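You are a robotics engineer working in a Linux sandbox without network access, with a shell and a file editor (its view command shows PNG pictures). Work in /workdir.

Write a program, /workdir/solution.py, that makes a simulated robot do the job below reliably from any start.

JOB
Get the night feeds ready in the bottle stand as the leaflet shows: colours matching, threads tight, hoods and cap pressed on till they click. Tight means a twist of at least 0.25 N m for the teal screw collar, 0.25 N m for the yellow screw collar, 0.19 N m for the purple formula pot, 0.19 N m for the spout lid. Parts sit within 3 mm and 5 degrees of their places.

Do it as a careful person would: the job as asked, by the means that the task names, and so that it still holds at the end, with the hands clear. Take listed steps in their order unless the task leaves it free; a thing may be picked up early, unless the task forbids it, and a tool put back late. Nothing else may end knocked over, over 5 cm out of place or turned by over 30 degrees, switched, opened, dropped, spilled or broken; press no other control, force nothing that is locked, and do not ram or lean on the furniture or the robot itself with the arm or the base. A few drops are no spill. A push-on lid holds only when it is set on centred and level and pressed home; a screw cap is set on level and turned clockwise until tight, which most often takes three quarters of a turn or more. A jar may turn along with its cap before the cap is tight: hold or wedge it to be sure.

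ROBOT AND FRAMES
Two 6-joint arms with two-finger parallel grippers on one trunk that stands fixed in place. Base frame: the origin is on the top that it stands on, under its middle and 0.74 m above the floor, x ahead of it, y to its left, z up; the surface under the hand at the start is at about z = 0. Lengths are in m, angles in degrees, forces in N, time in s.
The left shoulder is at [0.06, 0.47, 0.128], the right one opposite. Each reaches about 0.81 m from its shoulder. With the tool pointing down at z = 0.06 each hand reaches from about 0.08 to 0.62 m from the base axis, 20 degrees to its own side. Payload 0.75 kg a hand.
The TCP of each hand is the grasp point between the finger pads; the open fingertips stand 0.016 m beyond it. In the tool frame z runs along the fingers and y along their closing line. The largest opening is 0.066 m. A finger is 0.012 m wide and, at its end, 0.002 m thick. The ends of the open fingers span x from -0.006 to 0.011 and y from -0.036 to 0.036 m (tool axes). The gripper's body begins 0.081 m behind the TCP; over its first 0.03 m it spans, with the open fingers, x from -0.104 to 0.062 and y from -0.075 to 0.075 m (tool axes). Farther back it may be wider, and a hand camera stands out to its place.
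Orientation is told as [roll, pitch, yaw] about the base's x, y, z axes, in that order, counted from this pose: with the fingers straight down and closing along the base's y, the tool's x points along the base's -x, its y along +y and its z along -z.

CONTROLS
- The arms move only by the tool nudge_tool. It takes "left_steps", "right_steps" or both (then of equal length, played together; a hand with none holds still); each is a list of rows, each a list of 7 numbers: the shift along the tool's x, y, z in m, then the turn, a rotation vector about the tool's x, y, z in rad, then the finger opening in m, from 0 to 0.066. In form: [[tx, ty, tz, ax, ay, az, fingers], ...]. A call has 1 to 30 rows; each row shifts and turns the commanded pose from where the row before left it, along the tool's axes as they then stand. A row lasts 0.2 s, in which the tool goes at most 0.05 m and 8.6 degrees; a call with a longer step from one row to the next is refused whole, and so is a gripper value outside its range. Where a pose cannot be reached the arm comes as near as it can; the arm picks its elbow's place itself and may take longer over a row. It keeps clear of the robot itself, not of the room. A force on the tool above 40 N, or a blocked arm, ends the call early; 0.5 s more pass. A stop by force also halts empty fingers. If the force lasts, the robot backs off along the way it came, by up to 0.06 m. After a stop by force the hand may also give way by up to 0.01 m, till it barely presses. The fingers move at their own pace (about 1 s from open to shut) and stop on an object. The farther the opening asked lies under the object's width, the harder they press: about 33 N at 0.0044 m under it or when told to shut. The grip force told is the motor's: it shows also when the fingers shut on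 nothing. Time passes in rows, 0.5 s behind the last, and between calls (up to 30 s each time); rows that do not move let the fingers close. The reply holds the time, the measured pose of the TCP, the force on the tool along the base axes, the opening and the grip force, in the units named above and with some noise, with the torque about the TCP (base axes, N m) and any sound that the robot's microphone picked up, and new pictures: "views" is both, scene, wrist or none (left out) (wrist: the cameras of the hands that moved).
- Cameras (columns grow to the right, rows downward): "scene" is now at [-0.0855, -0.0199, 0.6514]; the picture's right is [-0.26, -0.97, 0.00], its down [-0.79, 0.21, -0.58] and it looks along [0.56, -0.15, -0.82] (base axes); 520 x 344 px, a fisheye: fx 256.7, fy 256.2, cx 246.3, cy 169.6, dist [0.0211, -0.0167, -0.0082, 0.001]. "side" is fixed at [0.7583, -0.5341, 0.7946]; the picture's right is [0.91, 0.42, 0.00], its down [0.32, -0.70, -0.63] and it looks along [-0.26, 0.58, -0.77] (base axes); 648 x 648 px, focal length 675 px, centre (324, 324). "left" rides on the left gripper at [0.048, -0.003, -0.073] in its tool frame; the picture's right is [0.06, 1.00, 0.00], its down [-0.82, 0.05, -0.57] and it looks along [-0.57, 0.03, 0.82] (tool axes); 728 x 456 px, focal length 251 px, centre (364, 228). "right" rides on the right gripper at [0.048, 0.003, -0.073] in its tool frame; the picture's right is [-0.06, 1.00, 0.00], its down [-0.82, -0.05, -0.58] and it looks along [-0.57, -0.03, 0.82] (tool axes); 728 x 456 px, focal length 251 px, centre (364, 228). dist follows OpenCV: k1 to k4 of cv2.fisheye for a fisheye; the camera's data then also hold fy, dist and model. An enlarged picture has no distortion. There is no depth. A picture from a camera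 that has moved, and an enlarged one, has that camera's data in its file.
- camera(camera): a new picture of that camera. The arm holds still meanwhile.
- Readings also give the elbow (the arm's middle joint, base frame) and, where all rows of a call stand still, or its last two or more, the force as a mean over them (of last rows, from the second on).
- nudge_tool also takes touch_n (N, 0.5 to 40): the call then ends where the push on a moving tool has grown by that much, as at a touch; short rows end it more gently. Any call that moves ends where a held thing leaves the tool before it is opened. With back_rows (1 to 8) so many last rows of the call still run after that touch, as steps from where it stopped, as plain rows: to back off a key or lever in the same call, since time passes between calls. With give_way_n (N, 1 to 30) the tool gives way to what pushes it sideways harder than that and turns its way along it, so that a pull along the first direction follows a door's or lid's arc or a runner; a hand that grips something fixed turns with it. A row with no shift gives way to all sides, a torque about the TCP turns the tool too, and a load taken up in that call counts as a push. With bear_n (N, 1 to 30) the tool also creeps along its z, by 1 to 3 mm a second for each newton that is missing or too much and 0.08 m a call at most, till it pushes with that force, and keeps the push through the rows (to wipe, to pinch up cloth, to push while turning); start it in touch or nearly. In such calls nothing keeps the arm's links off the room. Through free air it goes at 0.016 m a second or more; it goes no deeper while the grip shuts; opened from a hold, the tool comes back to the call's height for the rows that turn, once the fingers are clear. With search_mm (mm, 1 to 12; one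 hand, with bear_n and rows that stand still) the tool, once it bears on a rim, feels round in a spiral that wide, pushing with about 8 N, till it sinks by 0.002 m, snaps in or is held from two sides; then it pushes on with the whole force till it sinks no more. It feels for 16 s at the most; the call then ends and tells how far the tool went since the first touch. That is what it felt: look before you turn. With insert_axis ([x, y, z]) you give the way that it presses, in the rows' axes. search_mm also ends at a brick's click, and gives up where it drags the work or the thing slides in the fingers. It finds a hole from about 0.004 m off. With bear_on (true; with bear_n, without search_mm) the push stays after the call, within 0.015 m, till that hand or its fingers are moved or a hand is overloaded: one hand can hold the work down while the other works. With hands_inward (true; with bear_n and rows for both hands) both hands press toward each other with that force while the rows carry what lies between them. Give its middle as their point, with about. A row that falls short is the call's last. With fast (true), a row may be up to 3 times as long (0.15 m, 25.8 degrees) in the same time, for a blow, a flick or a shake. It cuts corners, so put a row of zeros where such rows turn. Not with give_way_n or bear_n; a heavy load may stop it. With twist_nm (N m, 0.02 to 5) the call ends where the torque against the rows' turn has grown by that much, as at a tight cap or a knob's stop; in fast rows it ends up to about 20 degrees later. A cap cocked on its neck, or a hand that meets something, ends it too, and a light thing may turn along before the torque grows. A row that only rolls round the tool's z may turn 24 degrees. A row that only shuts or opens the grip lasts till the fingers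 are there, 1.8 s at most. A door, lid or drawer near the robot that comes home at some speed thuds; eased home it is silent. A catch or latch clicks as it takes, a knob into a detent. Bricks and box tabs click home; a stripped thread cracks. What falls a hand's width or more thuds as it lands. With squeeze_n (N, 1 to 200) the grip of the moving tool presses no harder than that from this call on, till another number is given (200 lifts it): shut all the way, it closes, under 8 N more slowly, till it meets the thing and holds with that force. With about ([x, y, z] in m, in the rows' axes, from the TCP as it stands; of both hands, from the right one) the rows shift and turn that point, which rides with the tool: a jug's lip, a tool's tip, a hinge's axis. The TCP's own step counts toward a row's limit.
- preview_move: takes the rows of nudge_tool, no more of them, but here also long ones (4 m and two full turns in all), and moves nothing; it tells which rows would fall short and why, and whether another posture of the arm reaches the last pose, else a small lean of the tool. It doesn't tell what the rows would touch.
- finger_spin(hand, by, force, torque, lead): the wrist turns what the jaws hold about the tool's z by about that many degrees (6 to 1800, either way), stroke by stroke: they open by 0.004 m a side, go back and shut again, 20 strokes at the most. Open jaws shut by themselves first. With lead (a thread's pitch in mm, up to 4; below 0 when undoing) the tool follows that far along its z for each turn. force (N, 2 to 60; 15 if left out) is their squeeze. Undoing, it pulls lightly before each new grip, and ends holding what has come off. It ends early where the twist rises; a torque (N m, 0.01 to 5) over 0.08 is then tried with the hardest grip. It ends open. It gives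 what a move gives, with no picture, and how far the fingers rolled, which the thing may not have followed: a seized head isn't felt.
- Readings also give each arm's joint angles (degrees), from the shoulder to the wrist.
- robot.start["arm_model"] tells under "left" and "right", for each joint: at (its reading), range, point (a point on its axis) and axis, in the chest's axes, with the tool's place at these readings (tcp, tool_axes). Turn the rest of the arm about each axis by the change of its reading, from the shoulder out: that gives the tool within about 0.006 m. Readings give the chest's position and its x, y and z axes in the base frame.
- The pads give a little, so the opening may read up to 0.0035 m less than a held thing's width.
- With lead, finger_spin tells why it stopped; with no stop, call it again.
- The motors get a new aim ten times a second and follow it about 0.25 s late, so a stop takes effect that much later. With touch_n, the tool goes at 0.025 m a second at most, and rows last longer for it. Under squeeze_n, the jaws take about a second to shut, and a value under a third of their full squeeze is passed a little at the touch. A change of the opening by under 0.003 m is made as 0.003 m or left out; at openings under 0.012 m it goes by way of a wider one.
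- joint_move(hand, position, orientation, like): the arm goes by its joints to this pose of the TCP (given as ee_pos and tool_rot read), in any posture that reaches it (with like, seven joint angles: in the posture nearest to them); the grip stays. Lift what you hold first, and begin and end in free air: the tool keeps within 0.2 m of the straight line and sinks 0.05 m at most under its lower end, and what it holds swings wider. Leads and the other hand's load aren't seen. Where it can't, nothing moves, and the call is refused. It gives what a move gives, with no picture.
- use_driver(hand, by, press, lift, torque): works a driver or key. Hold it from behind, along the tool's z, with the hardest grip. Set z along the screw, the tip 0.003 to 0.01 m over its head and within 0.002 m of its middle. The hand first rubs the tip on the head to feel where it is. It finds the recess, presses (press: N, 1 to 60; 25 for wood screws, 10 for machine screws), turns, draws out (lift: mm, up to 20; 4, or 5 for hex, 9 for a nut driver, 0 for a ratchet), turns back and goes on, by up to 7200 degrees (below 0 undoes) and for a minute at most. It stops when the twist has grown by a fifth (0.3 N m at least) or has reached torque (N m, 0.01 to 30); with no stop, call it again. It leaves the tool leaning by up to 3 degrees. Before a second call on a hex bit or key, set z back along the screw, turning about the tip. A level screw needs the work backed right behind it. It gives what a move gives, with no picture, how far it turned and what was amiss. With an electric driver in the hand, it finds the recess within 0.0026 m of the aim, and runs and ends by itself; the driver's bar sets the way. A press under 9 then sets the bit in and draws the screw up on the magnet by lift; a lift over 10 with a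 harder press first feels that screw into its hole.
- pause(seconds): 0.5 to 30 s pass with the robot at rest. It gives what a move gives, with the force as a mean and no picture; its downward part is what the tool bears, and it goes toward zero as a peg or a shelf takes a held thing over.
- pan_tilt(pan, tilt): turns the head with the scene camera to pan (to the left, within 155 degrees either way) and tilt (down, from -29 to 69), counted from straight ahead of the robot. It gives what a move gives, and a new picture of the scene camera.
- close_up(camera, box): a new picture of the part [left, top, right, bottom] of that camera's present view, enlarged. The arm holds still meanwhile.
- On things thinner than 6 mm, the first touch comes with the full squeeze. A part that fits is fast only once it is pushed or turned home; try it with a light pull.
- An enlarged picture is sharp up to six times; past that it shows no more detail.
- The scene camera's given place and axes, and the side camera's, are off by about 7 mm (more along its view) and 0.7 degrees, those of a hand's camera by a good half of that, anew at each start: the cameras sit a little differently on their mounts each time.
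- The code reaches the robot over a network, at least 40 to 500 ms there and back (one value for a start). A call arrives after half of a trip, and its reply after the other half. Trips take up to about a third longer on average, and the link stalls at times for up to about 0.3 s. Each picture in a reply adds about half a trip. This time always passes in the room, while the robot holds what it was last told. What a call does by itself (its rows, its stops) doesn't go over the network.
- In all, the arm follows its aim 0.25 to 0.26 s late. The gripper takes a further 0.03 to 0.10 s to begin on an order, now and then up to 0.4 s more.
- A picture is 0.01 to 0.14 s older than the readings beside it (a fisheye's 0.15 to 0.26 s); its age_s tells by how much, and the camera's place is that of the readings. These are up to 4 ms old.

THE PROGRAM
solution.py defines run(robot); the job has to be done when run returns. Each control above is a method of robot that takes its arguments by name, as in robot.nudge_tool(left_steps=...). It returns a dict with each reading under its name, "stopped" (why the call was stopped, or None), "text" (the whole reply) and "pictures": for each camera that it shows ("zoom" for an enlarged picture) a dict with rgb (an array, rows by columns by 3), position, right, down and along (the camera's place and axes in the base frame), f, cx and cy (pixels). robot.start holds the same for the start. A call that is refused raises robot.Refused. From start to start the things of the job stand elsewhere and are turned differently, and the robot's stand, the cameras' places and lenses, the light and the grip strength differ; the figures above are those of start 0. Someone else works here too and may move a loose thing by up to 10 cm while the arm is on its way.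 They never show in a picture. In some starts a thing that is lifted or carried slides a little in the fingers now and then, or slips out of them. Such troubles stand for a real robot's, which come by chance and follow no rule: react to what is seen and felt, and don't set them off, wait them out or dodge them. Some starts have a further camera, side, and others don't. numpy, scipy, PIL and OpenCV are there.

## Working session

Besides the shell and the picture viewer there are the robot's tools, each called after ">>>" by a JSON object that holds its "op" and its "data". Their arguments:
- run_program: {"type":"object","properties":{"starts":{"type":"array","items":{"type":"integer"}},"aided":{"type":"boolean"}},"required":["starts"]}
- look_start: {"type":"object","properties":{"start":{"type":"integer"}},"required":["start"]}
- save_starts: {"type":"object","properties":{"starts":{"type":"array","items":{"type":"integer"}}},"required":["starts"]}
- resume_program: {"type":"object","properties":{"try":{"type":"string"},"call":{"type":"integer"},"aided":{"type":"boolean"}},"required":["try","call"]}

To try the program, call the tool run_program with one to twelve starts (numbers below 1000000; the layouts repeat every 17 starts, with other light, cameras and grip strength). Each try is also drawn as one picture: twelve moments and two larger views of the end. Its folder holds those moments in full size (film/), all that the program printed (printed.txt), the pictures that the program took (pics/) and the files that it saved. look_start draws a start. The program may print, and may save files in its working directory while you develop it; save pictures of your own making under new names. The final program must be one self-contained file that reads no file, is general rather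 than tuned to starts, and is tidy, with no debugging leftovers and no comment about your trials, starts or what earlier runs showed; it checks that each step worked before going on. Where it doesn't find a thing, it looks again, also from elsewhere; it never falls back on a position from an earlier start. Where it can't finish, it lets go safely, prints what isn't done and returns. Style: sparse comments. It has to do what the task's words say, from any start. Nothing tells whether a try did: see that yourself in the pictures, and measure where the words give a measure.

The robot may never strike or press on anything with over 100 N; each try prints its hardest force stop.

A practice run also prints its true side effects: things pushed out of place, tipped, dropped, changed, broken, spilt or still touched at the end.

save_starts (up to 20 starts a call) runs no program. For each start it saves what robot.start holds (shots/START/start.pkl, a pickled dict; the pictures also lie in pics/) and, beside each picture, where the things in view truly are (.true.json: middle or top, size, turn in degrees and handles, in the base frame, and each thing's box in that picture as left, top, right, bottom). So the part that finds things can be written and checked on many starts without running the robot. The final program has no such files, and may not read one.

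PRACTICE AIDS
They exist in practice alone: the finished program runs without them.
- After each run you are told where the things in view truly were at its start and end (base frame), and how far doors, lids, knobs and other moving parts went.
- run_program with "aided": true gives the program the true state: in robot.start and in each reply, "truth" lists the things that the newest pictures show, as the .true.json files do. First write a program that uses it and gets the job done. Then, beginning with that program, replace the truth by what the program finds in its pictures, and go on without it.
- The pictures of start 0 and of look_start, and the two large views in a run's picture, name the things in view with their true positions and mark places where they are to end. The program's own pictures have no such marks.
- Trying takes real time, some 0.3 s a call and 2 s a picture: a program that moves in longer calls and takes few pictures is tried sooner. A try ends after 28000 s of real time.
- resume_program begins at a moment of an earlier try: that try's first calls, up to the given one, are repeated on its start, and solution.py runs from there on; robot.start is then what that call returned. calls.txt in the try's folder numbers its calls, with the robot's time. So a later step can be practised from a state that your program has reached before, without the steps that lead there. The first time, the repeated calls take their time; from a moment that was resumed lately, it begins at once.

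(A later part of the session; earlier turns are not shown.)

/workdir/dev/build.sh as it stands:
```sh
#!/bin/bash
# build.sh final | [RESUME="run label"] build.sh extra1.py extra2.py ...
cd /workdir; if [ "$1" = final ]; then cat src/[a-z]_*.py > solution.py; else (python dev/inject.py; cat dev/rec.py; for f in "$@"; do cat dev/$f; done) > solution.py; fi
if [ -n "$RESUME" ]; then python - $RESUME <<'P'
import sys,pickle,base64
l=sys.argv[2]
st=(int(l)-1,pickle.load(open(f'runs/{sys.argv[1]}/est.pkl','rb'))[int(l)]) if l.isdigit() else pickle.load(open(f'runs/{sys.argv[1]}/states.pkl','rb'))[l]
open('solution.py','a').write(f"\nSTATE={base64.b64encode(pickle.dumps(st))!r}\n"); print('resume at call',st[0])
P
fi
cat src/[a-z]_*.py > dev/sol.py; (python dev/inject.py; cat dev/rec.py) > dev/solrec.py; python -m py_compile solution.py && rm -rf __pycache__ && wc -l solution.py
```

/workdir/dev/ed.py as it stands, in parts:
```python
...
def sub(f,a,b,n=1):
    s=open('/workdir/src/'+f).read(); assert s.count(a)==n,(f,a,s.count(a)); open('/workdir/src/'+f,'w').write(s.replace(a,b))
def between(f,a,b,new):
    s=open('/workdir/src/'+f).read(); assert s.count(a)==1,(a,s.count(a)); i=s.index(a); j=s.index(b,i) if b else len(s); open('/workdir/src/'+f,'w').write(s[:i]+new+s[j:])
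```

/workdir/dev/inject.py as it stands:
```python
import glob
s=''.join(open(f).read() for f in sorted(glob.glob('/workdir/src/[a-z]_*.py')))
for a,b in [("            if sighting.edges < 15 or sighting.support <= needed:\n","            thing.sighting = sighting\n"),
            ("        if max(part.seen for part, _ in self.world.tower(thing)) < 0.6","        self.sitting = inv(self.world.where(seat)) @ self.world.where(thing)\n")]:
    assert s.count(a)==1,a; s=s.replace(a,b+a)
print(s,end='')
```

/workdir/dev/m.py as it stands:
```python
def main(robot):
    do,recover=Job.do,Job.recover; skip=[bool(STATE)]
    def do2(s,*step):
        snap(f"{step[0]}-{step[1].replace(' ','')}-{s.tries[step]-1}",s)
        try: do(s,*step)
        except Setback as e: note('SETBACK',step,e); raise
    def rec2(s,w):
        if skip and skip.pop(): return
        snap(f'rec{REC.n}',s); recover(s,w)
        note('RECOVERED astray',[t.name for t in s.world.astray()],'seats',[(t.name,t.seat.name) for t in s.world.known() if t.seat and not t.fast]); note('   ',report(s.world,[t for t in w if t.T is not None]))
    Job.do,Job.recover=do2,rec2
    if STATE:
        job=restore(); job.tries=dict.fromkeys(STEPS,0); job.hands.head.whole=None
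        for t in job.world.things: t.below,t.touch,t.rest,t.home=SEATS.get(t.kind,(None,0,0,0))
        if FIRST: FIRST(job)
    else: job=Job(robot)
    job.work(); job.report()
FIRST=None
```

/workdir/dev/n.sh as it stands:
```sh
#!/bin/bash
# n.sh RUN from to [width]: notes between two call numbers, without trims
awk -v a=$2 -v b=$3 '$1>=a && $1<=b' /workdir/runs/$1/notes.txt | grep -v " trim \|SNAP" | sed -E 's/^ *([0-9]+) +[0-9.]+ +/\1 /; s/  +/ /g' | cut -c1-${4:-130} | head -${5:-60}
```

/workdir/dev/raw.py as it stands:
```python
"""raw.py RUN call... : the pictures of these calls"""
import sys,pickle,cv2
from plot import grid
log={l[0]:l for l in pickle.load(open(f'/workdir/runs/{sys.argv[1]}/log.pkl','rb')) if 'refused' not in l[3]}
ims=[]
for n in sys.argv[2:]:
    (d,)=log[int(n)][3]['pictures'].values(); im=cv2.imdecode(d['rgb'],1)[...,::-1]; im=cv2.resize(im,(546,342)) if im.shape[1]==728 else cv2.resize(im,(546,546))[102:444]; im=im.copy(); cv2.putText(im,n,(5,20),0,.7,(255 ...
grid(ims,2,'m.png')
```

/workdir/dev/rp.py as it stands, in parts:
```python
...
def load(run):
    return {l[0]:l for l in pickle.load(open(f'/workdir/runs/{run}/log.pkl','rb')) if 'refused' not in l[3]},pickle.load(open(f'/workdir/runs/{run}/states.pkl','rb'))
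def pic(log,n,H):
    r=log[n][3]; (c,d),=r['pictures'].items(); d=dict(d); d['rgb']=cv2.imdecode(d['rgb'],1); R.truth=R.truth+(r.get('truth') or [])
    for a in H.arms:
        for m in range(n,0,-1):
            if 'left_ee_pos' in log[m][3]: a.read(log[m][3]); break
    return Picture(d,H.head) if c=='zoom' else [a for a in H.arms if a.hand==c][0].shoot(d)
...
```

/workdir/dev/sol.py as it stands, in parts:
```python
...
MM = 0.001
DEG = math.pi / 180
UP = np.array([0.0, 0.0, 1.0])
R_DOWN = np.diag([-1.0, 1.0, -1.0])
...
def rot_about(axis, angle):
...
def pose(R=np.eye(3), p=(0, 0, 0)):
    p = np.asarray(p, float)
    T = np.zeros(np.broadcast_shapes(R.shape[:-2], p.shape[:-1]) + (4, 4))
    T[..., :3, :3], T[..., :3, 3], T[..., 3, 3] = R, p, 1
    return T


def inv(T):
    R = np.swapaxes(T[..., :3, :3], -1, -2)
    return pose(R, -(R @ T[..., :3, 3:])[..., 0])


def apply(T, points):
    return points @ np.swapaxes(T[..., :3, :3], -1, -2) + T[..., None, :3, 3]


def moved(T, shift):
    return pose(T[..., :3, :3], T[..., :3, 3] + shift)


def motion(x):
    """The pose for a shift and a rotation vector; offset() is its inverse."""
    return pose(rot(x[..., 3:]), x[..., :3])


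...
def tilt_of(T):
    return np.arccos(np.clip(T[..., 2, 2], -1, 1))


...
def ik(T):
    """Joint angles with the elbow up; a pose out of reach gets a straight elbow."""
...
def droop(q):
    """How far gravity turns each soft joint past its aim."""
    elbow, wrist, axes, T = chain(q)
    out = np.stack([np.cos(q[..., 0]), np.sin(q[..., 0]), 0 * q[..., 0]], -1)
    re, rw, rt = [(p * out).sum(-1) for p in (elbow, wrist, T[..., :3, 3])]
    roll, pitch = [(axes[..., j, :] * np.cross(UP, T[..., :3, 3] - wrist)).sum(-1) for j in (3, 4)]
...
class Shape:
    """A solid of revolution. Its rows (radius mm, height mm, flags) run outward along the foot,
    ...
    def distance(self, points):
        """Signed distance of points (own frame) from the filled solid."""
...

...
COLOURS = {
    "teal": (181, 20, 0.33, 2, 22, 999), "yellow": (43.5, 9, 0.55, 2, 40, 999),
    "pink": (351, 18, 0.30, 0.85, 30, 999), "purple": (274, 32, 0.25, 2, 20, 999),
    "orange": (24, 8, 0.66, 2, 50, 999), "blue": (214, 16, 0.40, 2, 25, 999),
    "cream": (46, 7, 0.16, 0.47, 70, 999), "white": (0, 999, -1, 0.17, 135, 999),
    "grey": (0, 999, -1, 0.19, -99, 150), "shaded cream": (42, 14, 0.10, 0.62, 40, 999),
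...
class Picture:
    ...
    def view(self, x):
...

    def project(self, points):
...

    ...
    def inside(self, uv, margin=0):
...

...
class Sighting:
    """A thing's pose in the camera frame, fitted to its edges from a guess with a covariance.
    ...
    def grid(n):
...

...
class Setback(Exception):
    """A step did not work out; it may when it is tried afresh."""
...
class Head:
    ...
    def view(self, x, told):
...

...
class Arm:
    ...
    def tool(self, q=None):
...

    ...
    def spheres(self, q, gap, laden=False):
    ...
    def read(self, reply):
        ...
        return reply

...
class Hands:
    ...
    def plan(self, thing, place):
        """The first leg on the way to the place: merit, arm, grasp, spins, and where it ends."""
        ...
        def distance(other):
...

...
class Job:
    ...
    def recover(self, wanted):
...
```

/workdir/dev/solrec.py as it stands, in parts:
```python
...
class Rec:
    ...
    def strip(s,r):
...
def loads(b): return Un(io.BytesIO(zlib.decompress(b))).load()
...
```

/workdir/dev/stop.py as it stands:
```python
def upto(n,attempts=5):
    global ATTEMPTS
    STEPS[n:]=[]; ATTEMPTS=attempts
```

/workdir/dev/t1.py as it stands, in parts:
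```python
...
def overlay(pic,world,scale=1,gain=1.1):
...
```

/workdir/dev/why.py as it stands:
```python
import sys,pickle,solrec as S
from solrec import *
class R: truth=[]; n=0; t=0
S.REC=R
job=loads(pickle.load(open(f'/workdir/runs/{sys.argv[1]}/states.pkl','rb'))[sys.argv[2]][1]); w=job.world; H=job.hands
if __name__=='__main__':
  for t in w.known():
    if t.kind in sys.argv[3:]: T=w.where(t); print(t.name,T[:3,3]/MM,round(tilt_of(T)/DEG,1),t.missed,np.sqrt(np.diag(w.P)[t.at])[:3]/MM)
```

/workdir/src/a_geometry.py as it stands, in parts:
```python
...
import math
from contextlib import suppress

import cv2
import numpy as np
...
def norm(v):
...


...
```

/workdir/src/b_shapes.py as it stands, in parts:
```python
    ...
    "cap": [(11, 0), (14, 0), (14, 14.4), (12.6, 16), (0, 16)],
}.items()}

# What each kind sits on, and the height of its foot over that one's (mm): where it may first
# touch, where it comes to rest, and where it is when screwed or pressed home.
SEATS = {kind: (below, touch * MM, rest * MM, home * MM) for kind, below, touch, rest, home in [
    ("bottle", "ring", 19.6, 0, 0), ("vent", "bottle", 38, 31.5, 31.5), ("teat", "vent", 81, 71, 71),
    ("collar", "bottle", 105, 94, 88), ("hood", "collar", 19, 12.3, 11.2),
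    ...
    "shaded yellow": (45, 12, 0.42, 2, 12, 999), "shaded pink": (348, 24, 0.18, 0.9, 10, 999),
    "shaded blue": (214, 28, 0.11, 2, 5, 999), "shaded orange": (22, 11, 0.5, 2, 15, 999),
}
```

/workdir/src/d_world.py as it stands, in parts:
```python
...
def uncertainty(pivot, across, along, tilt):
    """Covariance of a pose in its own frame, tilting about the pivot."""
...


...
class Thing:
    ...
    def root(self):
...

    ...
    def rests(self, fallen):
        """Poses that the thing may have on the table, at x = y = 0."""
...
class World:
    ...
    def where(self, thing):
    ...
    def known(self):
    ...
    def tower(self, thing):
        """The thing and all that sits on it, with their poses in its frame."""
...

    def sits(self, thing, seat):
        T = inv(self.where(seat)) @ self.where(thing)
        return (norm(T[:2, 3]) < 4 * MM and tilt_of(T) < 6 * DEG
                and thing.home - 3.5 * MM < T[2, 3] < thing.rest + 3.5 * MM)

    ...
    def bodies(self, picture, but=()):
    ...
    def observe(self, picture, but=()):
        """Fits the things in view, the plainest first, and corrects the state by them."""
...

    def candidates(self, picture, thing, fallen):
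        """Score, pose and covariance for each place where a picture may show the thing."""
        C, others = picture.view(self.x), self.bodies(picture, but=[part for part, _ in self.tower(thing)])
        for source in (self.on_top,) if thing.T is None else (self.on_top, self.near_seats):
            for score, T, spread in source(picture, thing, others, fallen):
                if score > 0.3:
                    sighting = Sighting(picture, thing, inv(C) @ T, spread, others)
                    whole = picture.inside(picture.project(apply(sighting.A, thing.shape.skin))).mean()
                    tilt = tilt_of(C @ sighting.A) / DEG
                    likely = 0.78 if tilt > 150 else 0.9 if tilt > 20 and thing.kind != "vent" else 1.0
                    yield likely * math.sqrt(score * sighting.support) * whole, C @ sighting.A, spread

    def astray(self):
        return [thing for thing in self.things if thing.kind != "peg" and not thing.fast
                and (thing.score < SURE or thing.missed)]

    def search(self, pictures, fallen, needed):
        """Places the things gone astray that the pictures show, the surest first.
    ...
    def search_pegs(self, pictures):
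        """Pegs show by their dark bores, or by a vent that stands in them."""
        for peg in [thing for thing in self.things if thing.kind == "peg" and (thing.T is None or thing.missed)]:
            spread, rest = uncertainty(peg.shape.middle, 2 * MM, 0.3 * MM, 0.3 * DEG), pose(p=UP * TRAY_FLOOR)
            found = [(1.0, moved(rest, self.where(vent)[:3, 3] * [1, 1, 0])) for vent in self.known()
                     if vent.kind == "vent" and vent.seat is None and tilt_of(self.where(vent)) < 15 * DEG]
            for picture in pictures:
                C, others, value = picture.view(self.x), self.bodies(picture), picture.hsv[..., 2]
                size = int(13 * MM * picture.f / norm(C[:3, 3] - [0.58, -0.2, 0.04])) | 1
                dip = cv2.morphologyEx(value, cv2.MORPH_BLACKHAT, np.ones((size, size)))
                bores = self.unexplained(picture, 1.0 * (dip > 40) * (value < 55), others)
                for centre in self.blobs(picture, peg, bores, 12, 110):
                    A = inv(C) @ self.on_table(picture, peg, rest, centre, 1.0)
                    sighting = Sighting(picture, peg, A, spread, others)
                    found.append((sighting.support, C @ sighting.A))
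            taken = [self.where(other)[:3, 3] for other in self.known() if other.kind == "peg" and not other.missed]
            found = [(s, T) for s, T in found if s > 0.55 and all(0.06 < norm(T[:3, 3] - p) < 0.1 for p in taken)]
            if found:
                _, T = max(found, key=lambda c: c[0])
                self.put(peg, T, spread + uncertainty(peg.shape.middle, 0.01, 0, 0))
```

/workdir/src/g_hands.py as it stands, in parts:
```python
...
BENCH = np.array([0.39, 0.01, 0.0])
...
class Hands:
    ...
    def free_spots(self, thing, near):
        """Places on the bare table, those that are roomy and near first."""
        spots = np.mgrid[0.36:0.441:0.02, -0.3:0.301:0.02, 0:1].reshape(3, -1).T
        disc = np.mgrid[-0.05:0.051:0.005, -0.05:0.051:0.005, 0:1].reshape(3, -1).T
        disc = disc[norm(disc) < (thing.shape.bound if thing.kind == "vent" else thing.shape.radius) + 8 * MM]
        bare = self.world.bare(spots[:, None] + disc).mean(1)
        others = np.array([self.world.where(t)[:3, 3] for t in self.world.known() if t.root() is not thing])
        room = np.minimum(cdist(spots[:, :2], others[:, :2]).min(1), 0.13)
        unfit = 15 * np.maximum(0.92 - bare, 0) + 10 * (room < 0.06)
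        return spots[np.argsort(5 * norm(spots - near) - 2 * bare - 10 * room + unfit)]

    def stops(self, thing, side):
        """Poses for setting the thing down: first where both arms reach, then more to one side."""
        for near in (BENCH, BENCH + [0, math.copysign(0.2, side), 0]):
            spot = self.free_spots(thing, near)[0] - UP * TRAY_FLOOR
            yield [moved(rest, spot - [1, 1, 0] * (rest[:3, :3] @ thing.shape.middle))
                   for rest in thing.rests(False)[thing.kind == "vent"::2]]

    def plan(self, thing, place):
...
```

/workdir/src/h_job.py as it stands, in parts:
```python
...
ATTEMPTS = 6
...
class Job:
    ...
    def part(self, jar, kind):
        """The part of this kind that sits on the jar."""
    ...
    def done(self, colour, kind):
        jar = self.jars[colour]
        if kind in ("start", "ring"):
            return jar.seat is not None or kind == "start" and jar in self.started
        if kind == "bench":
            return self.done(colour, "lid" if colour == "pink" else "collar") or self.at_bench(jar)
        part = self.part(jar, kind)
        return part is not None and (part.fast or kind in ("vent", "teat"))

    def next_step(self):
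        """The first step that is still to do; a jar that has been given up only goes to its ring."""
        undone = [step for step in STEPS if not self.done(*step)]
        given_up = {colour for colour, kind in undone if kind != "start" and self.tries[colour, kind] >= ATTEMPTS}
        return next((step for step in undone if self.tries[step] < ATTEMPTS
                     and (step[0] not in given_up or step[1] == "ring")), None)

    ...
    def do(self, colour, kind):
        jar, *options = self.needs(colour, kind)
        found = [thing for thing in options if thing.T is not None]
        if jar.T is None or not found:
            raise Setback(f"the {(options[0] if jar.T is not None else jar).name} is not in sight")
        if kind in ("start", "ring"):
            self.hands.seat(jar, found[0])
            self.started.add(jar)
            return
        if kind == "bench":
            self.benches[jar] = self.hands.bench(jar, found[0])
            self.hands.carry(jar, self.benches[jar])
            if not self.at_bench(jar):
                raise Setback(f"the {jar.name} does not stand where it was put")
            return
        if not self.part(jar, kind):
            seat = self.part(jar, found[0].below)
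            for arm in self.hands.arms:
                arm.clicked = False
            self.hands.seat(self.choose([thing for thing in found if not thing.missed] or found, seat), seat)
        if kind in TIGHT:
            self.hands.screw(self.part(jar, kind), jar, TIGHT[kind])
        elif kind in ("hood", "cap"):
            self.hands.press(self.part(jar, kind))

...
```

View /workdir/dev/m.png

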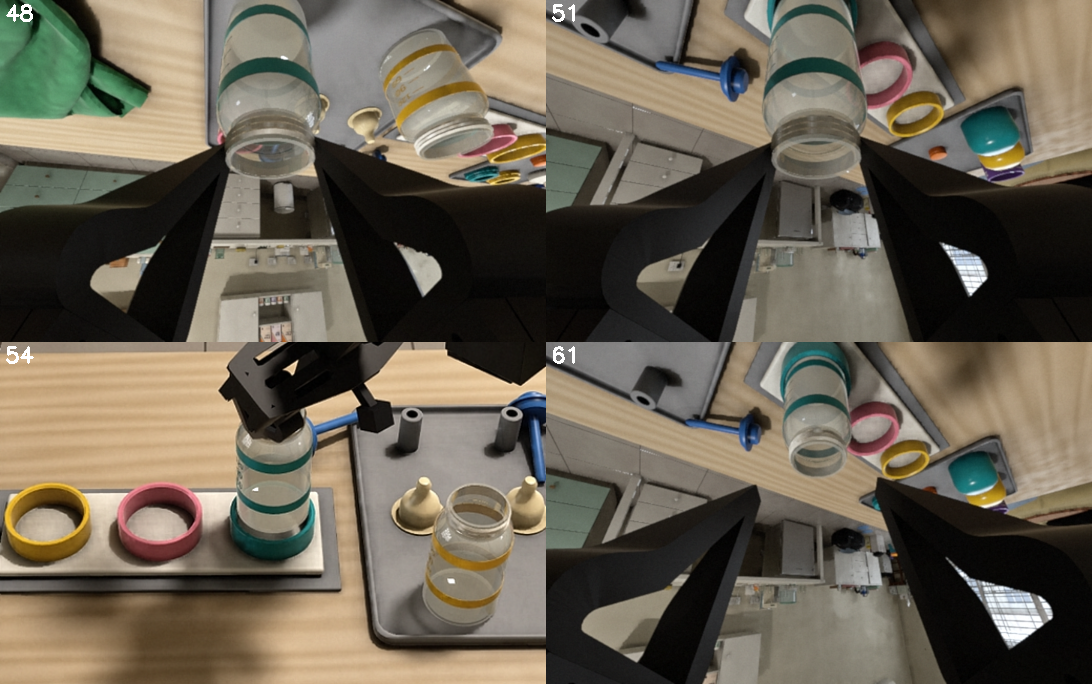

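```bash
cd /workdir/dev && cat > path.py <<'P'
"""path.py RUN lookcall movecall kind: clearance of a logged travel from things"""
from rp import *
run,n,m=sys.argv[1],int(sys.argv[2]),int(sys.argv[3]); log,st=load(run)
arm=loads(pickle.load(open(f'/workdir/runs/{run}/est.pkl','rb'))[n]); w=arm.world; H=arm.H
jm=log[m-1][2]; arm=[a for a in H.arms if a.hand==jm['hand']][0]
T=pose(Rotation.from_euler('xyz',jm['orientation'],degrees=True).as_matrix()@R_DOWN,np.array(jm['position'])-arm.shoulder)
for r in log[m][2][arm.hand+'_steps']:
    T=T@motion(np.array(r[:6])); q=ik(T); q=q+droop(q); c,rad=arm.spheres(q[None],r[6] if not arm.held else arm.gap,bool(arm.held))
    d=[((t.shape.distance(apply(inv(w.where(t)),c[0]))-rad).min(),t.name,(t.shape.distance(apply(inv(w.where(t)),c[0]))-rad).argmin()) for t in w.known() if t.root().holder is not arm]
    print((arm.tool(q)[:3,3]/MM).round(),round(tilt_of(arm.tool(q))/DEG),[(round(a/MM),b,int(i)) for a,b,i in sorted(d)[:2]])
print(log[m][3]['text'][:600])
P
python path.py 036_start79 61 63; grep -n "^ *6[0-5] " ../runs/036_start79/calls.txt | cut -c1-150; ls ../runs/036_start79 ../runs/036_start79/film
```

```text
[493.0 -66.0 170.0] 149 [(48, 'teal bottle', 18), (90, 'yellow bottle', 23)]
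[489.0 -68.0 169.0] 148 [(49, 'teal bottle', 18), (86, 'yellow bottle', 23)]
[483.0 -71.0 168.0] 147 [(51, 'teal bottle', 36), (81, 'yellow bottle', 23)]
[475.0 -76.0 166.0] 145 [(53, 'teal bottle', 27), (74, 'yellow bottle', 22)]
[466.0 -82.0 163.0] 143 [(56, 'teal bottle', 27), (66, 'yellow bottle', 21)]
[456.0 -89.0 160.0] 141 [(57, 'yellow bottle', 20), (60, 'teal bottle', 27)]
[445.0 -99.0 157.0] 138 [(48, 'yellow bottle', 18), (65, 'teal bottle', 27)]
[435.0 -108.0 154.0] 134 [(41, 'yellow bottle', 18), (72, 'teal bottle', 27)]
[430.0 -114.0 148.0] 133 [(35, 'yellow bottle', 18), (74, 'teal bottle', 27)]
[425.0 -119.0 141.0] 131 [(29, 'yellow bottle', 18), (77, 'teal bottle', 27)]
[421.0 -124.0 140.0] 129 [(29, 'yellow bottle', 18), (81, 'teal bottle', 27)]
[417.0 -130.0 138.0] 127 [(29, 'yellow bottle', 18), (85, 'teal bottle', 27)]
[411.0 -139.0 136.0] 124 [(33, 'yellow bottle', 18), (92, 'teal bottle', 27)]
[409.0 -142.0 139.0] 122 [(37, 'yellow bottle', 18), (96, 'teal bottle', 36)]
[407.0 -147.0 137.0] 121 [(39, 'yellow bottle', 18), (99, 'teal bottle', 45)]
[406.0 -150.0 136.0] 120 [(41, 'yellow bottle', 18), (101, 'teal bottle', 45)]
[406.0 -150.0 136.0] 120 [(41, 'yellow bottle', 18), (101, 'teal bottle', 45)]
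[406.0 -150.0 136.0] 120 [(41, 'yellow bottle', 18), (101, 'teal bottle', 45)]
time_s: 122.9
left_ee_pos: [0.3586, 0.5492, 0.2801]
left_tool_rot: [-0.1, -9.8, 15.1]
left_ft_force: [1.4, -0.3, 0.3]
left_mean force: [1.53, -0.06, 0.38]
left_wrist_torque: [0.04, -0.02, 0.03]
left_finger_gap: 0.066
left_gripper_force: 0.1
left_joint angles: [-14.8, -15.3, 0.0, 96.9, 0.0, 88.7, 0.3]
left_elbow: [0.0389, 0.4639, 0.4328]
right_ee_pos: [0.3918, -0.1482, 0.1354]
right_tool_rot: [-1.4, -59.0, -21.3]
right_ft_force: [-2.8, -8.3, 0.2]
right_mean force: [-3.07, -8.5, 0.17]
right_wrist_torque: [0.05, 0.0, 0.13]
right_finger_gap: 0.0603
right_gripper_force: 0.1
right_joint angles: [65.
60:60 114.8 s nudge_tool
61:61 115.0 s camera
62:62 118.5 s joint_move
63:63 122.9 s nudge_tool
64:64 123.1 s camera
65:65 127.2 s nudge_tool
../runs/036_start79:
calls.txt
est.pkl
film
film.png
log.pkl
notes.txt
pics
printed.txt
solution.py
states.pkl

../runs/036_start79/film:
00_0s.png
01_76s.png
02_138s.png
03_284s.png
04_434s.png
05_785s.png
06_989s.png
07_1391s.png
08_1713s.png
09_2340s.png
10_2732s.png
11_3180s.png
```

```bash
cd /workdir/dev && ./n.sh 036_start71 224 277 170 60 | grep -v "glide\|grip" | cut -c1-170; python - <<'P'
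import pickle
log=pickle.load(open('/workdir/runs/036_start71/log.pkl','rb'))
print([(l[0],l[1][:3]+(l[2].get('camera','')[:1])) for l in log if 225<=l[0]<=280 and l[1] in('camera','close_up')])
P
python why.py 036_start71 yellow-vent-1 bottle vent teat; cat > ov.py <<'P'
"""ov.py RUN label call... : pictures with the state of that snapshot drawn in"""
from rp import *
log,st=load(sys.argv[1]); job=loads(st[sys.argv[2]][1]); ims=[]
for n in sys.argv[3:]:
    p=pic(log,int(n),job.hands); im=overlay(p,job.world,1); ims.append(cv2.resize(im,(600,376)) if im.shape[1]==728 else cv2.resize(im,(600,600))[150:526])
grid(ims,2,'m.png')
P
```

```text
227 look bottle s0.82/175 t0.2 [503.9 149.2 91.9] 
229 TEXT stopped in row 8 (left hand): the held thing left the tool; the commanded pose is now the measured one ['stopped in row 8 (left hand): the held thing left the to
229 SETBACK ('yellow', 'bench') the left arm stopped in row 8 (left hand): the held thing left the tool
244 RECOVERED astray ['blue vent', 'cream teat'] seats [('teal bottle', 'teal ring'), ('blue vent', 'teal bottle'), ('cream teat', 'blue vent')]
244 bottle s0.79/59 t90.1 [376.3 53.9 28.0] | collar UNSEEN s0.00/0 t0.0 [600.1 345.6 13.3]
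244 PLAN blue vent left 90 w42 flip 13.0
247 look vent s0.66/51 t92.3 [345.9 79.7 26.6] | bottle s0.81/120 t89.9 [376.3 54.0 27.8] 
249 look vent s0.75/58 t93.5 [346.6 79.5 25.4] | bottle s0.76/126 t89.8 [376.2 54.1 27.8] 
251 look vent s0.74/66 t92.5 [347.6 78.9 23.0] | bottle s0.77/125 t89.9 [376.1 54.0 27.9] 
255 look vent UNSEEN s0.38/54 t92.3 [346.7 78.7 51.9] | bottle s0.60/105 t87.9 [377.4 54.7 29.1] 
258 look vent s0.85/62 t79.8 [357.7 69.1 54.2] | bottle s0.75/128 t79.3 [378.3 54.6 35.4] 
262 look vent s0.84/62 t79.2 [358.7 65.6 50.2] | bottle s0.74/134 t80.5 [378.6 53.8 35.6] 
263 watch vent s0.82/31 t79.4 [358.3 65.6 50.4] | bottle s0.72/15 t80.8 [379.3 53.0 34.4] 
266 look vent s0.81/62 t80.2 [359.1 63.9 35.5] | bottle s0.75/144 t87.9 [380.0 50.7 31.2] 
267 stroke 1 off [-2.1 -0.9 -12.3] f [7.7 -10.1 -1.9] -0.07 -0.01 0.04
268 look vent s0.72/63 t86.9 [357.9 62.9 26.8] | bottle s0.77/132 t88.8 [380.6 49.9 29.8] 
270 look vent s0.85/83 t79.9 [357.5 62.5 20.1] | bottle s0.75/132 t89.1 [381.1 49.8 29.6] 
272 look vent s0.85/62 t79.4 [358.1 62.2 19.6] | bottle s0.77/114 t89.2 [381.9 49.5 29.4] 
272 SITS blue vent [17.1 -1.1 37.0] 9.9
272 SETBACK ('yellow', 'vent') the blue vent does not sit on the yellow bottle
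277 RECOVERED astray ['cream teat'] seats [('teal bottle', 'teal ring'), ('blue vent', 'teal bottle'), ('cream teat', 'blue vent')]
277 bottle UNSEEN s0.81/138 t89.3 [382.7 48.7 29.0] | vent UNSEEN s0.80/58 t79.6 [357.5 60.2 19.1]
277 PLAN blue vent left 90 w42 flip 18.0
[(227, 'caml'), (234, 'clos'), (235, 'clos'), (236, 'clos'), (239, 'camr'), (242, 'camr'), (247, 'caml'), (249, 'caml'), (251, 'caml'), (255, 'caml'), (258, 'caml'), (262, 'caml'), (263, 'clos'), (266, 'caml'), (268, 'caml'), (270, 'caml'), (272, 'caml'), (275, 'clos'), (276, 'clos'), (277, 'clos'), (280, 'caml')]
teal bottle [511.4 -19.7 12.1] 0.0 False [0.6 0.6 0.2]
yellow bottle [422.1 33.9 28.1] 90.1 False [2.3 2.5 1.3]
blue vent [382.8 54.4 22.9] 89.5 False [12.9 12.9 4.9]
blue vent [511.5 -20.0 43.8] 0.1 False [0.4 0.3 0.3]
cream teat [511.4 -19.8 113.9] 0.1 False [0.4 0.3 0.3]
cream teat [316.4 80.4 29.7] 93.6 False [4.2 5.6 3.1]
```

```bash
cd /workdir/dev && python ov.py 036_start71 yellow-vent-1 234 239 242 247 2>&1 | tail -3; python - <<'P'
import pickle,numpy as np
log={l[0]:l for l in pickle.load(open('/workdir/runs/036_start71/log.pkl','rb'))}
for n in (226,228,229): print(n,log[n][3]['left_ee_pos'],log[n][3]['left_tool_rot'],len(log[n][2].get('left_steps',[])),log[n][3].get('heard'))
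P
```

```text
226 [0.5054, 0.1387, 0.1169] [-0.9, -35.4, -36.2] 6 None
228 [0.5052, 0.139, 0.1172] [-0.8, -35.3, -36.2] 0 None
229 [0.3993, 0.0215, 0.1141] [-0.8, -35.7, -52.0] 12 None
```

View /workdir/dev/m.png

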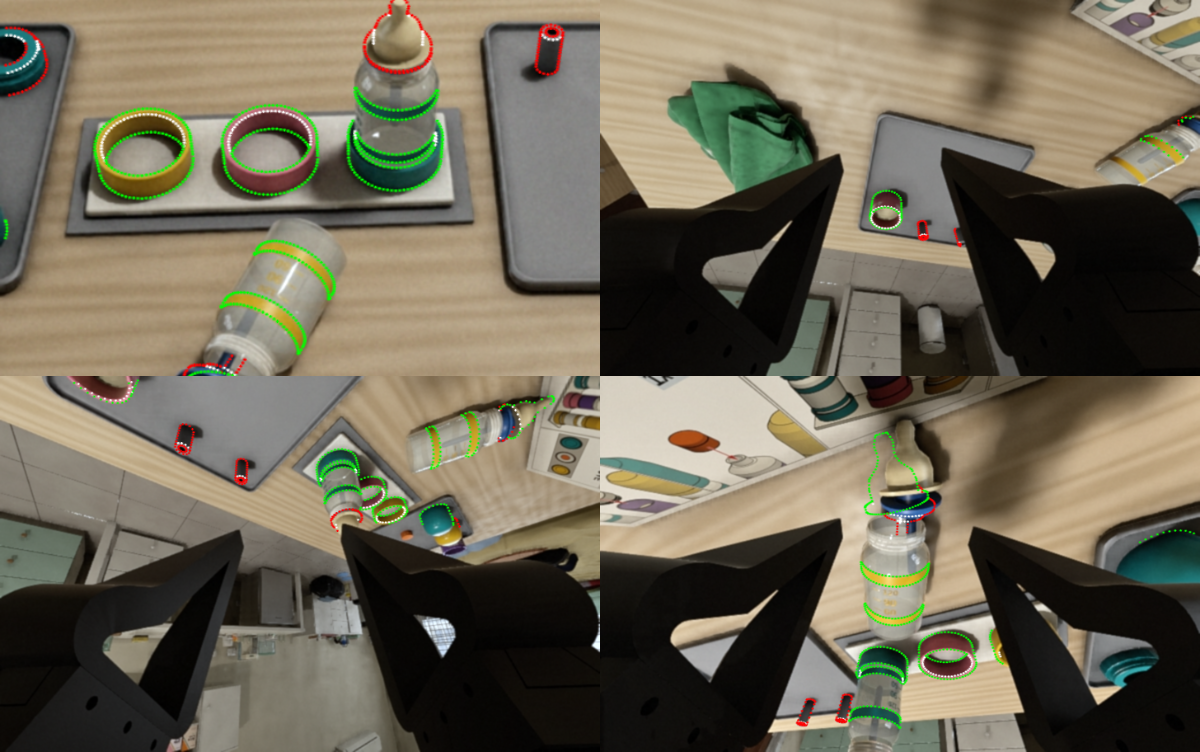

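```bash
cd /workdir/dev && python - <<'P'
import glob,re,pickle,numpy as np
runs=sorted(glob.glob('/workdir/runs/02[6-9]_*')+glob.glob('/workdir/runs/03[0-256]_*')); n=0
for d in runs:
    L=open(d+'/notes.txt').read().split('\n'); out=[]; plan=''; grip=0; moved=[]
    for l in L:
        if ' PLAN ' in l: plan=' '.join(l.split()[3:6]).replace(' left','').replace(' right','')
        if 'squeeze_n' in l: grip=int(l.split()[0])
        if 'TEXT' in l and 'left the tool' in l: out.append(f"{plan.split()[-1]}+{int(l.split()[0])-grip}r{re.search(r'row (.\d*)',l)[1].strip()}")
        if 'SETBACK' in l and 'not where' in l: moved.append('M:'+l.split()[-6])
    n+=1
    if out or moved: print(d[-11:].replace('start',''),*out,*moved[:4],end=' | ')
print(n)
P
```

```text
/026_1 pot+4r8 | /026_2 M:bottle | /026_3 bottle+4r6 vent+31r1 bottle+4r7 M:bottle | /027_6 vent+23r1 | /027_7 bottle+1r6 M:bottle M:bottle | /028_8 bottle+4r9 | 029_39 pot+3r21 M:ring M:bottle M:bottle M:bottle | 029_43 M:lid | 030_39 M:bottle | 030_44 M:pot | 030_48 bottle+1r6 bottle+4r7 | 031_53 lid+4r22 M:collar | 032_58 pot+1r6 | 032_59 M:bottle M:vent M:bottle | 035_58 bottle+4r7 | 035_68 bottle+1r6 pot+1r6 pot+4r11 pot+4r12 pot+4r7 pot+4r12 pot+1r6 pot+1r6 pot+1r6 pot+1r6 M:pot | Traceback (most recent call last):
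  File "<stdin>", line 4, in <module>
FileNotFoundError: [Errno 2] No such file or directory: '/workdir/runs/036_start70/notes.txt'
```

```bash
cd /workdir/dev && cat > gl.py <<'P'
from rp import *
from types import SimpleNamespace
COLOURS['clear']=(0,999,9,9,0,0); COLOURS['shaded clear']=(0,999,-1,2,-99,999)
G=SimpleNamespace(colour='clear',shape=Shape([(0,0),(24,0,'e'),(27,3),(27,76),(25,81),(20,86,'e'),(20,100,'e'),(18,100),(18,86)]))
FL=pose(rot_about(1,math.pi),UP*.096)
def test(run,label,calls,colour='yellow'):
    log,st=load(run); job=loads(st[label][1]); w=job.world; b=job.jars[colour]; out=[]
    for n in calls:
        p=pic(log,n,job.hands); w.observe(p); A=inv(p.view(w.x))@w.where(b); o=w.bodies(p,but=[b])
        if not b.seen: out.append(f'{n}:-'); continue
        s=[Sighting(p,G,B,uncertainty(G.shape.middle,.5*MM,.5*MM,.5*DEG),o) for B in (A,A@FL)]
        out.append(f"{n}:{s[0].support:.2f}/{s[1].support:.2f}({s[0].edges})")
    print(run,label,*out)
test('036_start79','yellow-start-1',[64,68,69,70,73,76,79,82,87,90,93,96,101,103,105])
test('036_start79','yellow-start-2',[113,115,118,123,125,127,133,135])
test('036_start71','yellow-vent-1',[234,235,236,239,242,247,249,251])
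test('036_start71','yellow-vent-2',[275,280])
P
python gl.py
```

```text
036_start79 yellow-start-1 64:0.54/0.82(115) 68:- 69:- 70:0.66/0.81(120) 73:0.62/0.79(102) 76:- 79:- 82:- 87:- 90:- 93:- 96:- 101:0.69/0.82(106) 103:0.65/0.78(125) 105:0.55/0.75(142)
036_start79 yellow-start-2 113:- 115:0.68/0.79(120) 118:0.67/0.83(91) 123:0.65/0.70(105) 125:0.53/0.73(121) 127:0.59/0.79(142) 133:- 135:0.67/0.80(118)
036_start71 yellow-vent-1 234:0.78/0.70(154) 235:- 236:- 239:0.85/0.69(20) 242:0.78/0.63(69) 247:0.80/0.61(152) 249:0.79/0.60(160) 251:0.75/0.69(172)
036_start71 yellow-vent-2 275:0.78/0.66(139) 280:0.79/0.63(145)
```

```bash
cd /workdir/runs && for d in 035_start{58,59,69,73,77} 036_start{72,74,76,78,80,81,82,83}; do echo -n "${d: -2}: "; grep -h "MISSED" $d/notes.txt | sed -E 's/^ *([0-9]+) .*MISSED/\1/' | awk '{n=$1; $1=""; if($0!=p){if(p!="")printf "%s-%s%s; ",a,b,p; a=n; p=$0}; b=n} END{if(p!="")printf "%s-%s%s",a,b,p; print ""}' | cut -c1-330; done
```

```text
58: 1269-1298 purple top pot
59: 1191-1218 purple top pot
69: 1182-1208 purple top pot
73: 147-1114 grey peg; 1119-1189 purple top pot grey peg
77: 
72: 210-217 blue vent; 1200-1211 purple top pot
74: 856-1244 purple top pot
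76: 1036-1237 purple top pot
78: 1213-1236 purple top pot
80: 1125-1162 purple top pot; 1164-1183 yellow collar purple top pot
81: 1213-1236 purple top pot
82: 
83: 196-196 cream teat; 1026-1028 purple top pot
```

```bash
cd /workdir/dev && python - <<'P'
from ed import *
sub('a_geometry.py','from contextlib import suppress\n','from contextlib import suppress\nfrom types import SimpleNamespace\n')
sub('b_shapes.py','''}.items()}

# What each kind''','''}.items()}
GLASS = SimpleNamespace(colour="clear", shape=Shape([
    (0, 0), (24, 0, "e"), (27, 3), (27, 76), (25, 81), (20, 86, "e"), (20, 100, "e"), (18, 100), (18, 86)]))
END_FOR_END = pose(rot_about(1, math.pi), UP * 96 * MM)

# What each kind''')
sub('b_shapes.py','''"shaded orange": (22, 11, 0.5, 2, 15, 999),
''','''"shaded orange": (22, 11, 0.5, 2, 15, 999),
    "clear": (0, 999, 2, 2, 0, 0), "shaded clear": (0, 999, -1, 2, -99, 999),
''')
between('d_world.py','''    def candidates(self, picture, thing, fallen):''','''    def astray(self):''','''    def right_way_round(self, picture, bottle, A, others):
        """A lying bottle's bands fit either way round; its glass and what is screwed to it do not."""
        def support(A):
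            parts = [(GLASS, A)] + [(part, A @ T) for part, T in self.tower(bottle) if part.fast]
            return sum(Sighting(picture, part, B, uncertainty(part.shape.middle, 0.5 * MM, 0.5 * MM, 0.5 * DEG),
                                others + parts[:i] + parts[i + 1:]).support for i, (part, B) in enumerate(parts))

        return max(A, A @ END_FOR_END, key=support)

    def candidates(self, picture, thing, fallen):
        """Score, pose and covariance for each place where a picture may show the thing."""
        C, others = picture.view(self.x), self.bodies(picture, but=[part for part, _ in self.tower(thing)])
        for source in (self.on_top,) if thing.T is None else (self.on_top, self.near_seats):
            for score, T, spread in source(picture, thing, others, fallen):
                if score > 0.3:
                    sighting = Sighting(picture, thing, inv(C) @ T, spread, others)
                    A, tilt = sighting.A, tilt_of(C @ sighting.A) / DEG
                    whole = picture.inside(picture.project(apply(A, thing.shape.skin))).mean()
                    likely = 0.78 if tilt > 150 else 0.9 if tilt > 20 and thing.kind != "vent" else 1.0
                    if thing.kind == "bottle" and tilt > 75:
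                        A = self.right_way_round(picture, thing, A, others)
                    yield likely * math.sqrt(score * sighting.support) * whole, C @ A, spread

''')
sub('d_world.py','''    def sits(self, thing, seat):''','''    def fallen(self, thing):
        return thing.T is not None and tilt_of(self.where(thing)) > 15 * DEG

    def sits(self, thing, seat):''')
sub('d_world.py','''vent.seat is None and tilt_of(self.where(vent)) < 15 * DEG]''','''vent.seat is None and not self.fallen(vent)]''')
sub('g_hands.py','''        disc = disc[norm(disc) < (thing.shape.bound if thing.kind == "vent" else thing.shape.radius) + 8 * MM]
''','''        lying = thing.kind == "vent" or self.world.fallen(thing)
        disc = disc[norm(disc) < (thing.shape.bound if lying else thing.shape.radius) + 8 * MM]
''')
sub('g_hands.py','''        for near in (BENCH, BENCH + [0, math.copysign(0.2, side), 0]):
''','''        rests = thing.rests(False)[1::2] if thing.kind == "vent" else thing.rests(self.world.fallen(thing))[::2]
        for near in (BENCH, BENCH + [0, math.copysign(0.2, side), 0]):
''')
sub('g_hands.py','''            yield [moved(rest, spot - [1, 1, 0] * (rest[:3, :3] @ thing.shape.middle))
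                   for rest in thing.rests(False)[thing.kind == "vent"::2]]
''','''            yield [moved(rest, spot - [1, 1, 0] * (rest[:3, :3] @ thing.shape.middle)) for rest in rests]
''')
sub('h_job.py','''or kind == "start" and jar in self.started
''','''or kind == "start" and jar in self.started and not self.world.fallen(jar)
''')
sub('h_job.py','''        given_up = {colour for colour, kind in undone if kind != "start" and self.tries[colour, kind] >= ATTEMPTS}
''','''        given_up = {colour for colour, kind in undone if self.tries[colour, kind] >= ATTEMPTS
                    and (kind != "start" or self.world.fallen(self.jars[colour]))}
''')
sub('h_job.py','''            seat = self.part(jar, found[0].below)
''','''            seat, (top, _) = self.part(jar, found[0].below), self.world.tower(jar)[-1]
            if top.missed and not top.fast:
                raise Setback(f"the {top.name} is not where it was")
''')
P
./build.sh m.py; python ms.py 036_start79 64 bottle 68 69 70; python ms.py 036_start71 247 bottle | tail -1
```

```text
2210 solution.py
True [(0.56, [462, -248, 33], 90), (0.55, [464, -249, 32], 89), (0.54, [464, -250, 32], 89), (0.52, [465, -251, 31], 89), (0.36, [467, -293, 31], 87), (0.31, [487, -392, 37], 96)]
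bottle s0.83/65 t0.0 [521.5 -43.2 62.4] | bottle s0.76/87 t89.5 [465.7 -296.3 33.7] [1.0, np.float64(0.5583008329287669)]
False [(0.72, [459, -248, 35], 91)]
True [(0.72, [460, -249, 34], 90), (0.66, [463, -250, 31], 90), (0.66, [463, -250, 31], 90), (0.65, [463, -251, 31], 90), (0.64, [463, -251, 30], 90), (0.64, [462, -250, 32], 90)]
bottle UNSEEN s0.00/3 t0.0 [520.9 -43.2 62.3] | bottle s0.83/108 t89.9 [465.6 -298.9 33.2] [1.0, np.float64(0.717957886507338)]
bottle s0.82/74 t0.1 [511.6 -19.7 62.1] | bottle s0.80/120 t89.7 [376.2 54.0 28.0] [1.0, np.float64(0.7262059104877322)]
```

```bash
cd /workdir/dev && cat > x.py <<'P'
def FIRST(job):
    upto(2,4); job.recover([])
P
RESUME="036_start79 rec64" ./build.sh m.py stop.py x.py
```

```text
resume at call 64
2217 solution.py
```

>>> {"op": "resume_program", "data": {"try": "036_start79", "call": 64}}

```text
start 79: the program ran to its end; ended at 202 s after 44 calls; force stops 0; side effects: none; picture: runs/037_start79/film.png
truly, at the start (base frame, m): bottle stand middle [0.508, 0.05, 0.018], turned 90.0 degrees; teal feeding bottle middle [0.45, -0.31, 0.054], turned 90.0 degrees; vent tube middle [0.599, -0.246, 0.017], turned 96.0 degrees; silicone teat middle [0.528, -0.23, 0.024], turned 0.0 degrees; yellow feeding bottle middle [0.446, -0.17, 0.054], turned -82.0 degrees; vent tube middle [0.616, -0.084, 0.018], turned -149.0 degrees; silicone teat middle [0.528, -0.15, 0.024], turned 0.0 degrees; pink formula pot middle [0.567, -0.31, 0.025], turned 90.0 degrees; teal screw collar middle [0.606, 0.25, 0.014], turned 0.0 degrees; teal bottle hood middle [0.45, 0.25, 0.031], turned 0.0 degrees; yellow screw collar middle [0.606, 0.33, 0.014], turned 0.0 degrees; yellow bottle hood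 middle [0.45, 0.33, 0.031], turned 0.0 degrees; purple formula pot middle [0.458, 0.41, 0.029], turned 90.0 degrees; spout lid middle [0.567, 0.41, 0.023], turned 90.0 degrees; spout cap middle [0.528, 0.29, 0.012], turned 0.0 degrees; night feed leaflet middle [0.169, 0.072, 0.133], turned 88.0 degrees
truly, at the end (base frame, m): bottle stand middle [0.508, 0.05, 0.018], turned 90.0 degrees; teal feeding bottle middle [0.508, -0.036, 0.062], turned 114.0 degrees; vent tube middle [0.599, -0.252, 0.018], turned 97.0 degrees; silicone teat middle [0.528, -0.23, 0.024], turned 0.0 degrees; yellow feeding bottle middle [0.508, 0.134, 0.062], turned 78.0 degrees; vent tube middle [0.618, -0.083, 0.018], turned -150.0 degrees; silicone teat middle [0.528, -0.15, 0.024], turned 0.0 degrees; pink formula pot middle [0.567, -0.31, 0.025], turned 90.0 degrees; teal screw collar middle [0.606, 0.25, 0.014], turned 0.0 degrees; teal bottle hood middle [0.45, 0.25, 0.031], turned 0.0 degrees; yellow screw collar middle [0.606, 0.33, 0.014], turned 0.0 degrees; yellow bottle hood middle [0.45, 0.33, 0.031], turned 0.0 degrees; purple formula pot middle [0.458, 0.41, 0.029], turned 90.0 degrees; spout lid middle [0.567, 0.41, 0.023], turned 90.0 degrees; spout cap middle [0.528, 0.29, 0.012], turned 0.0 degrees; green toddler t-shirt middle [0.501, -0.52, 0.022], its own corners (two of the hem, then the upper outer ends) [[0.455, -0.464, 0.016], [0.487, -0.467, 0.001], [0.472, -0.523, 0.001], [0.604, -0.466, 0.001]], the middle of its top edge [0.516, -0.554, 0.004], 23% lying open
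The night feeds are ready.
```

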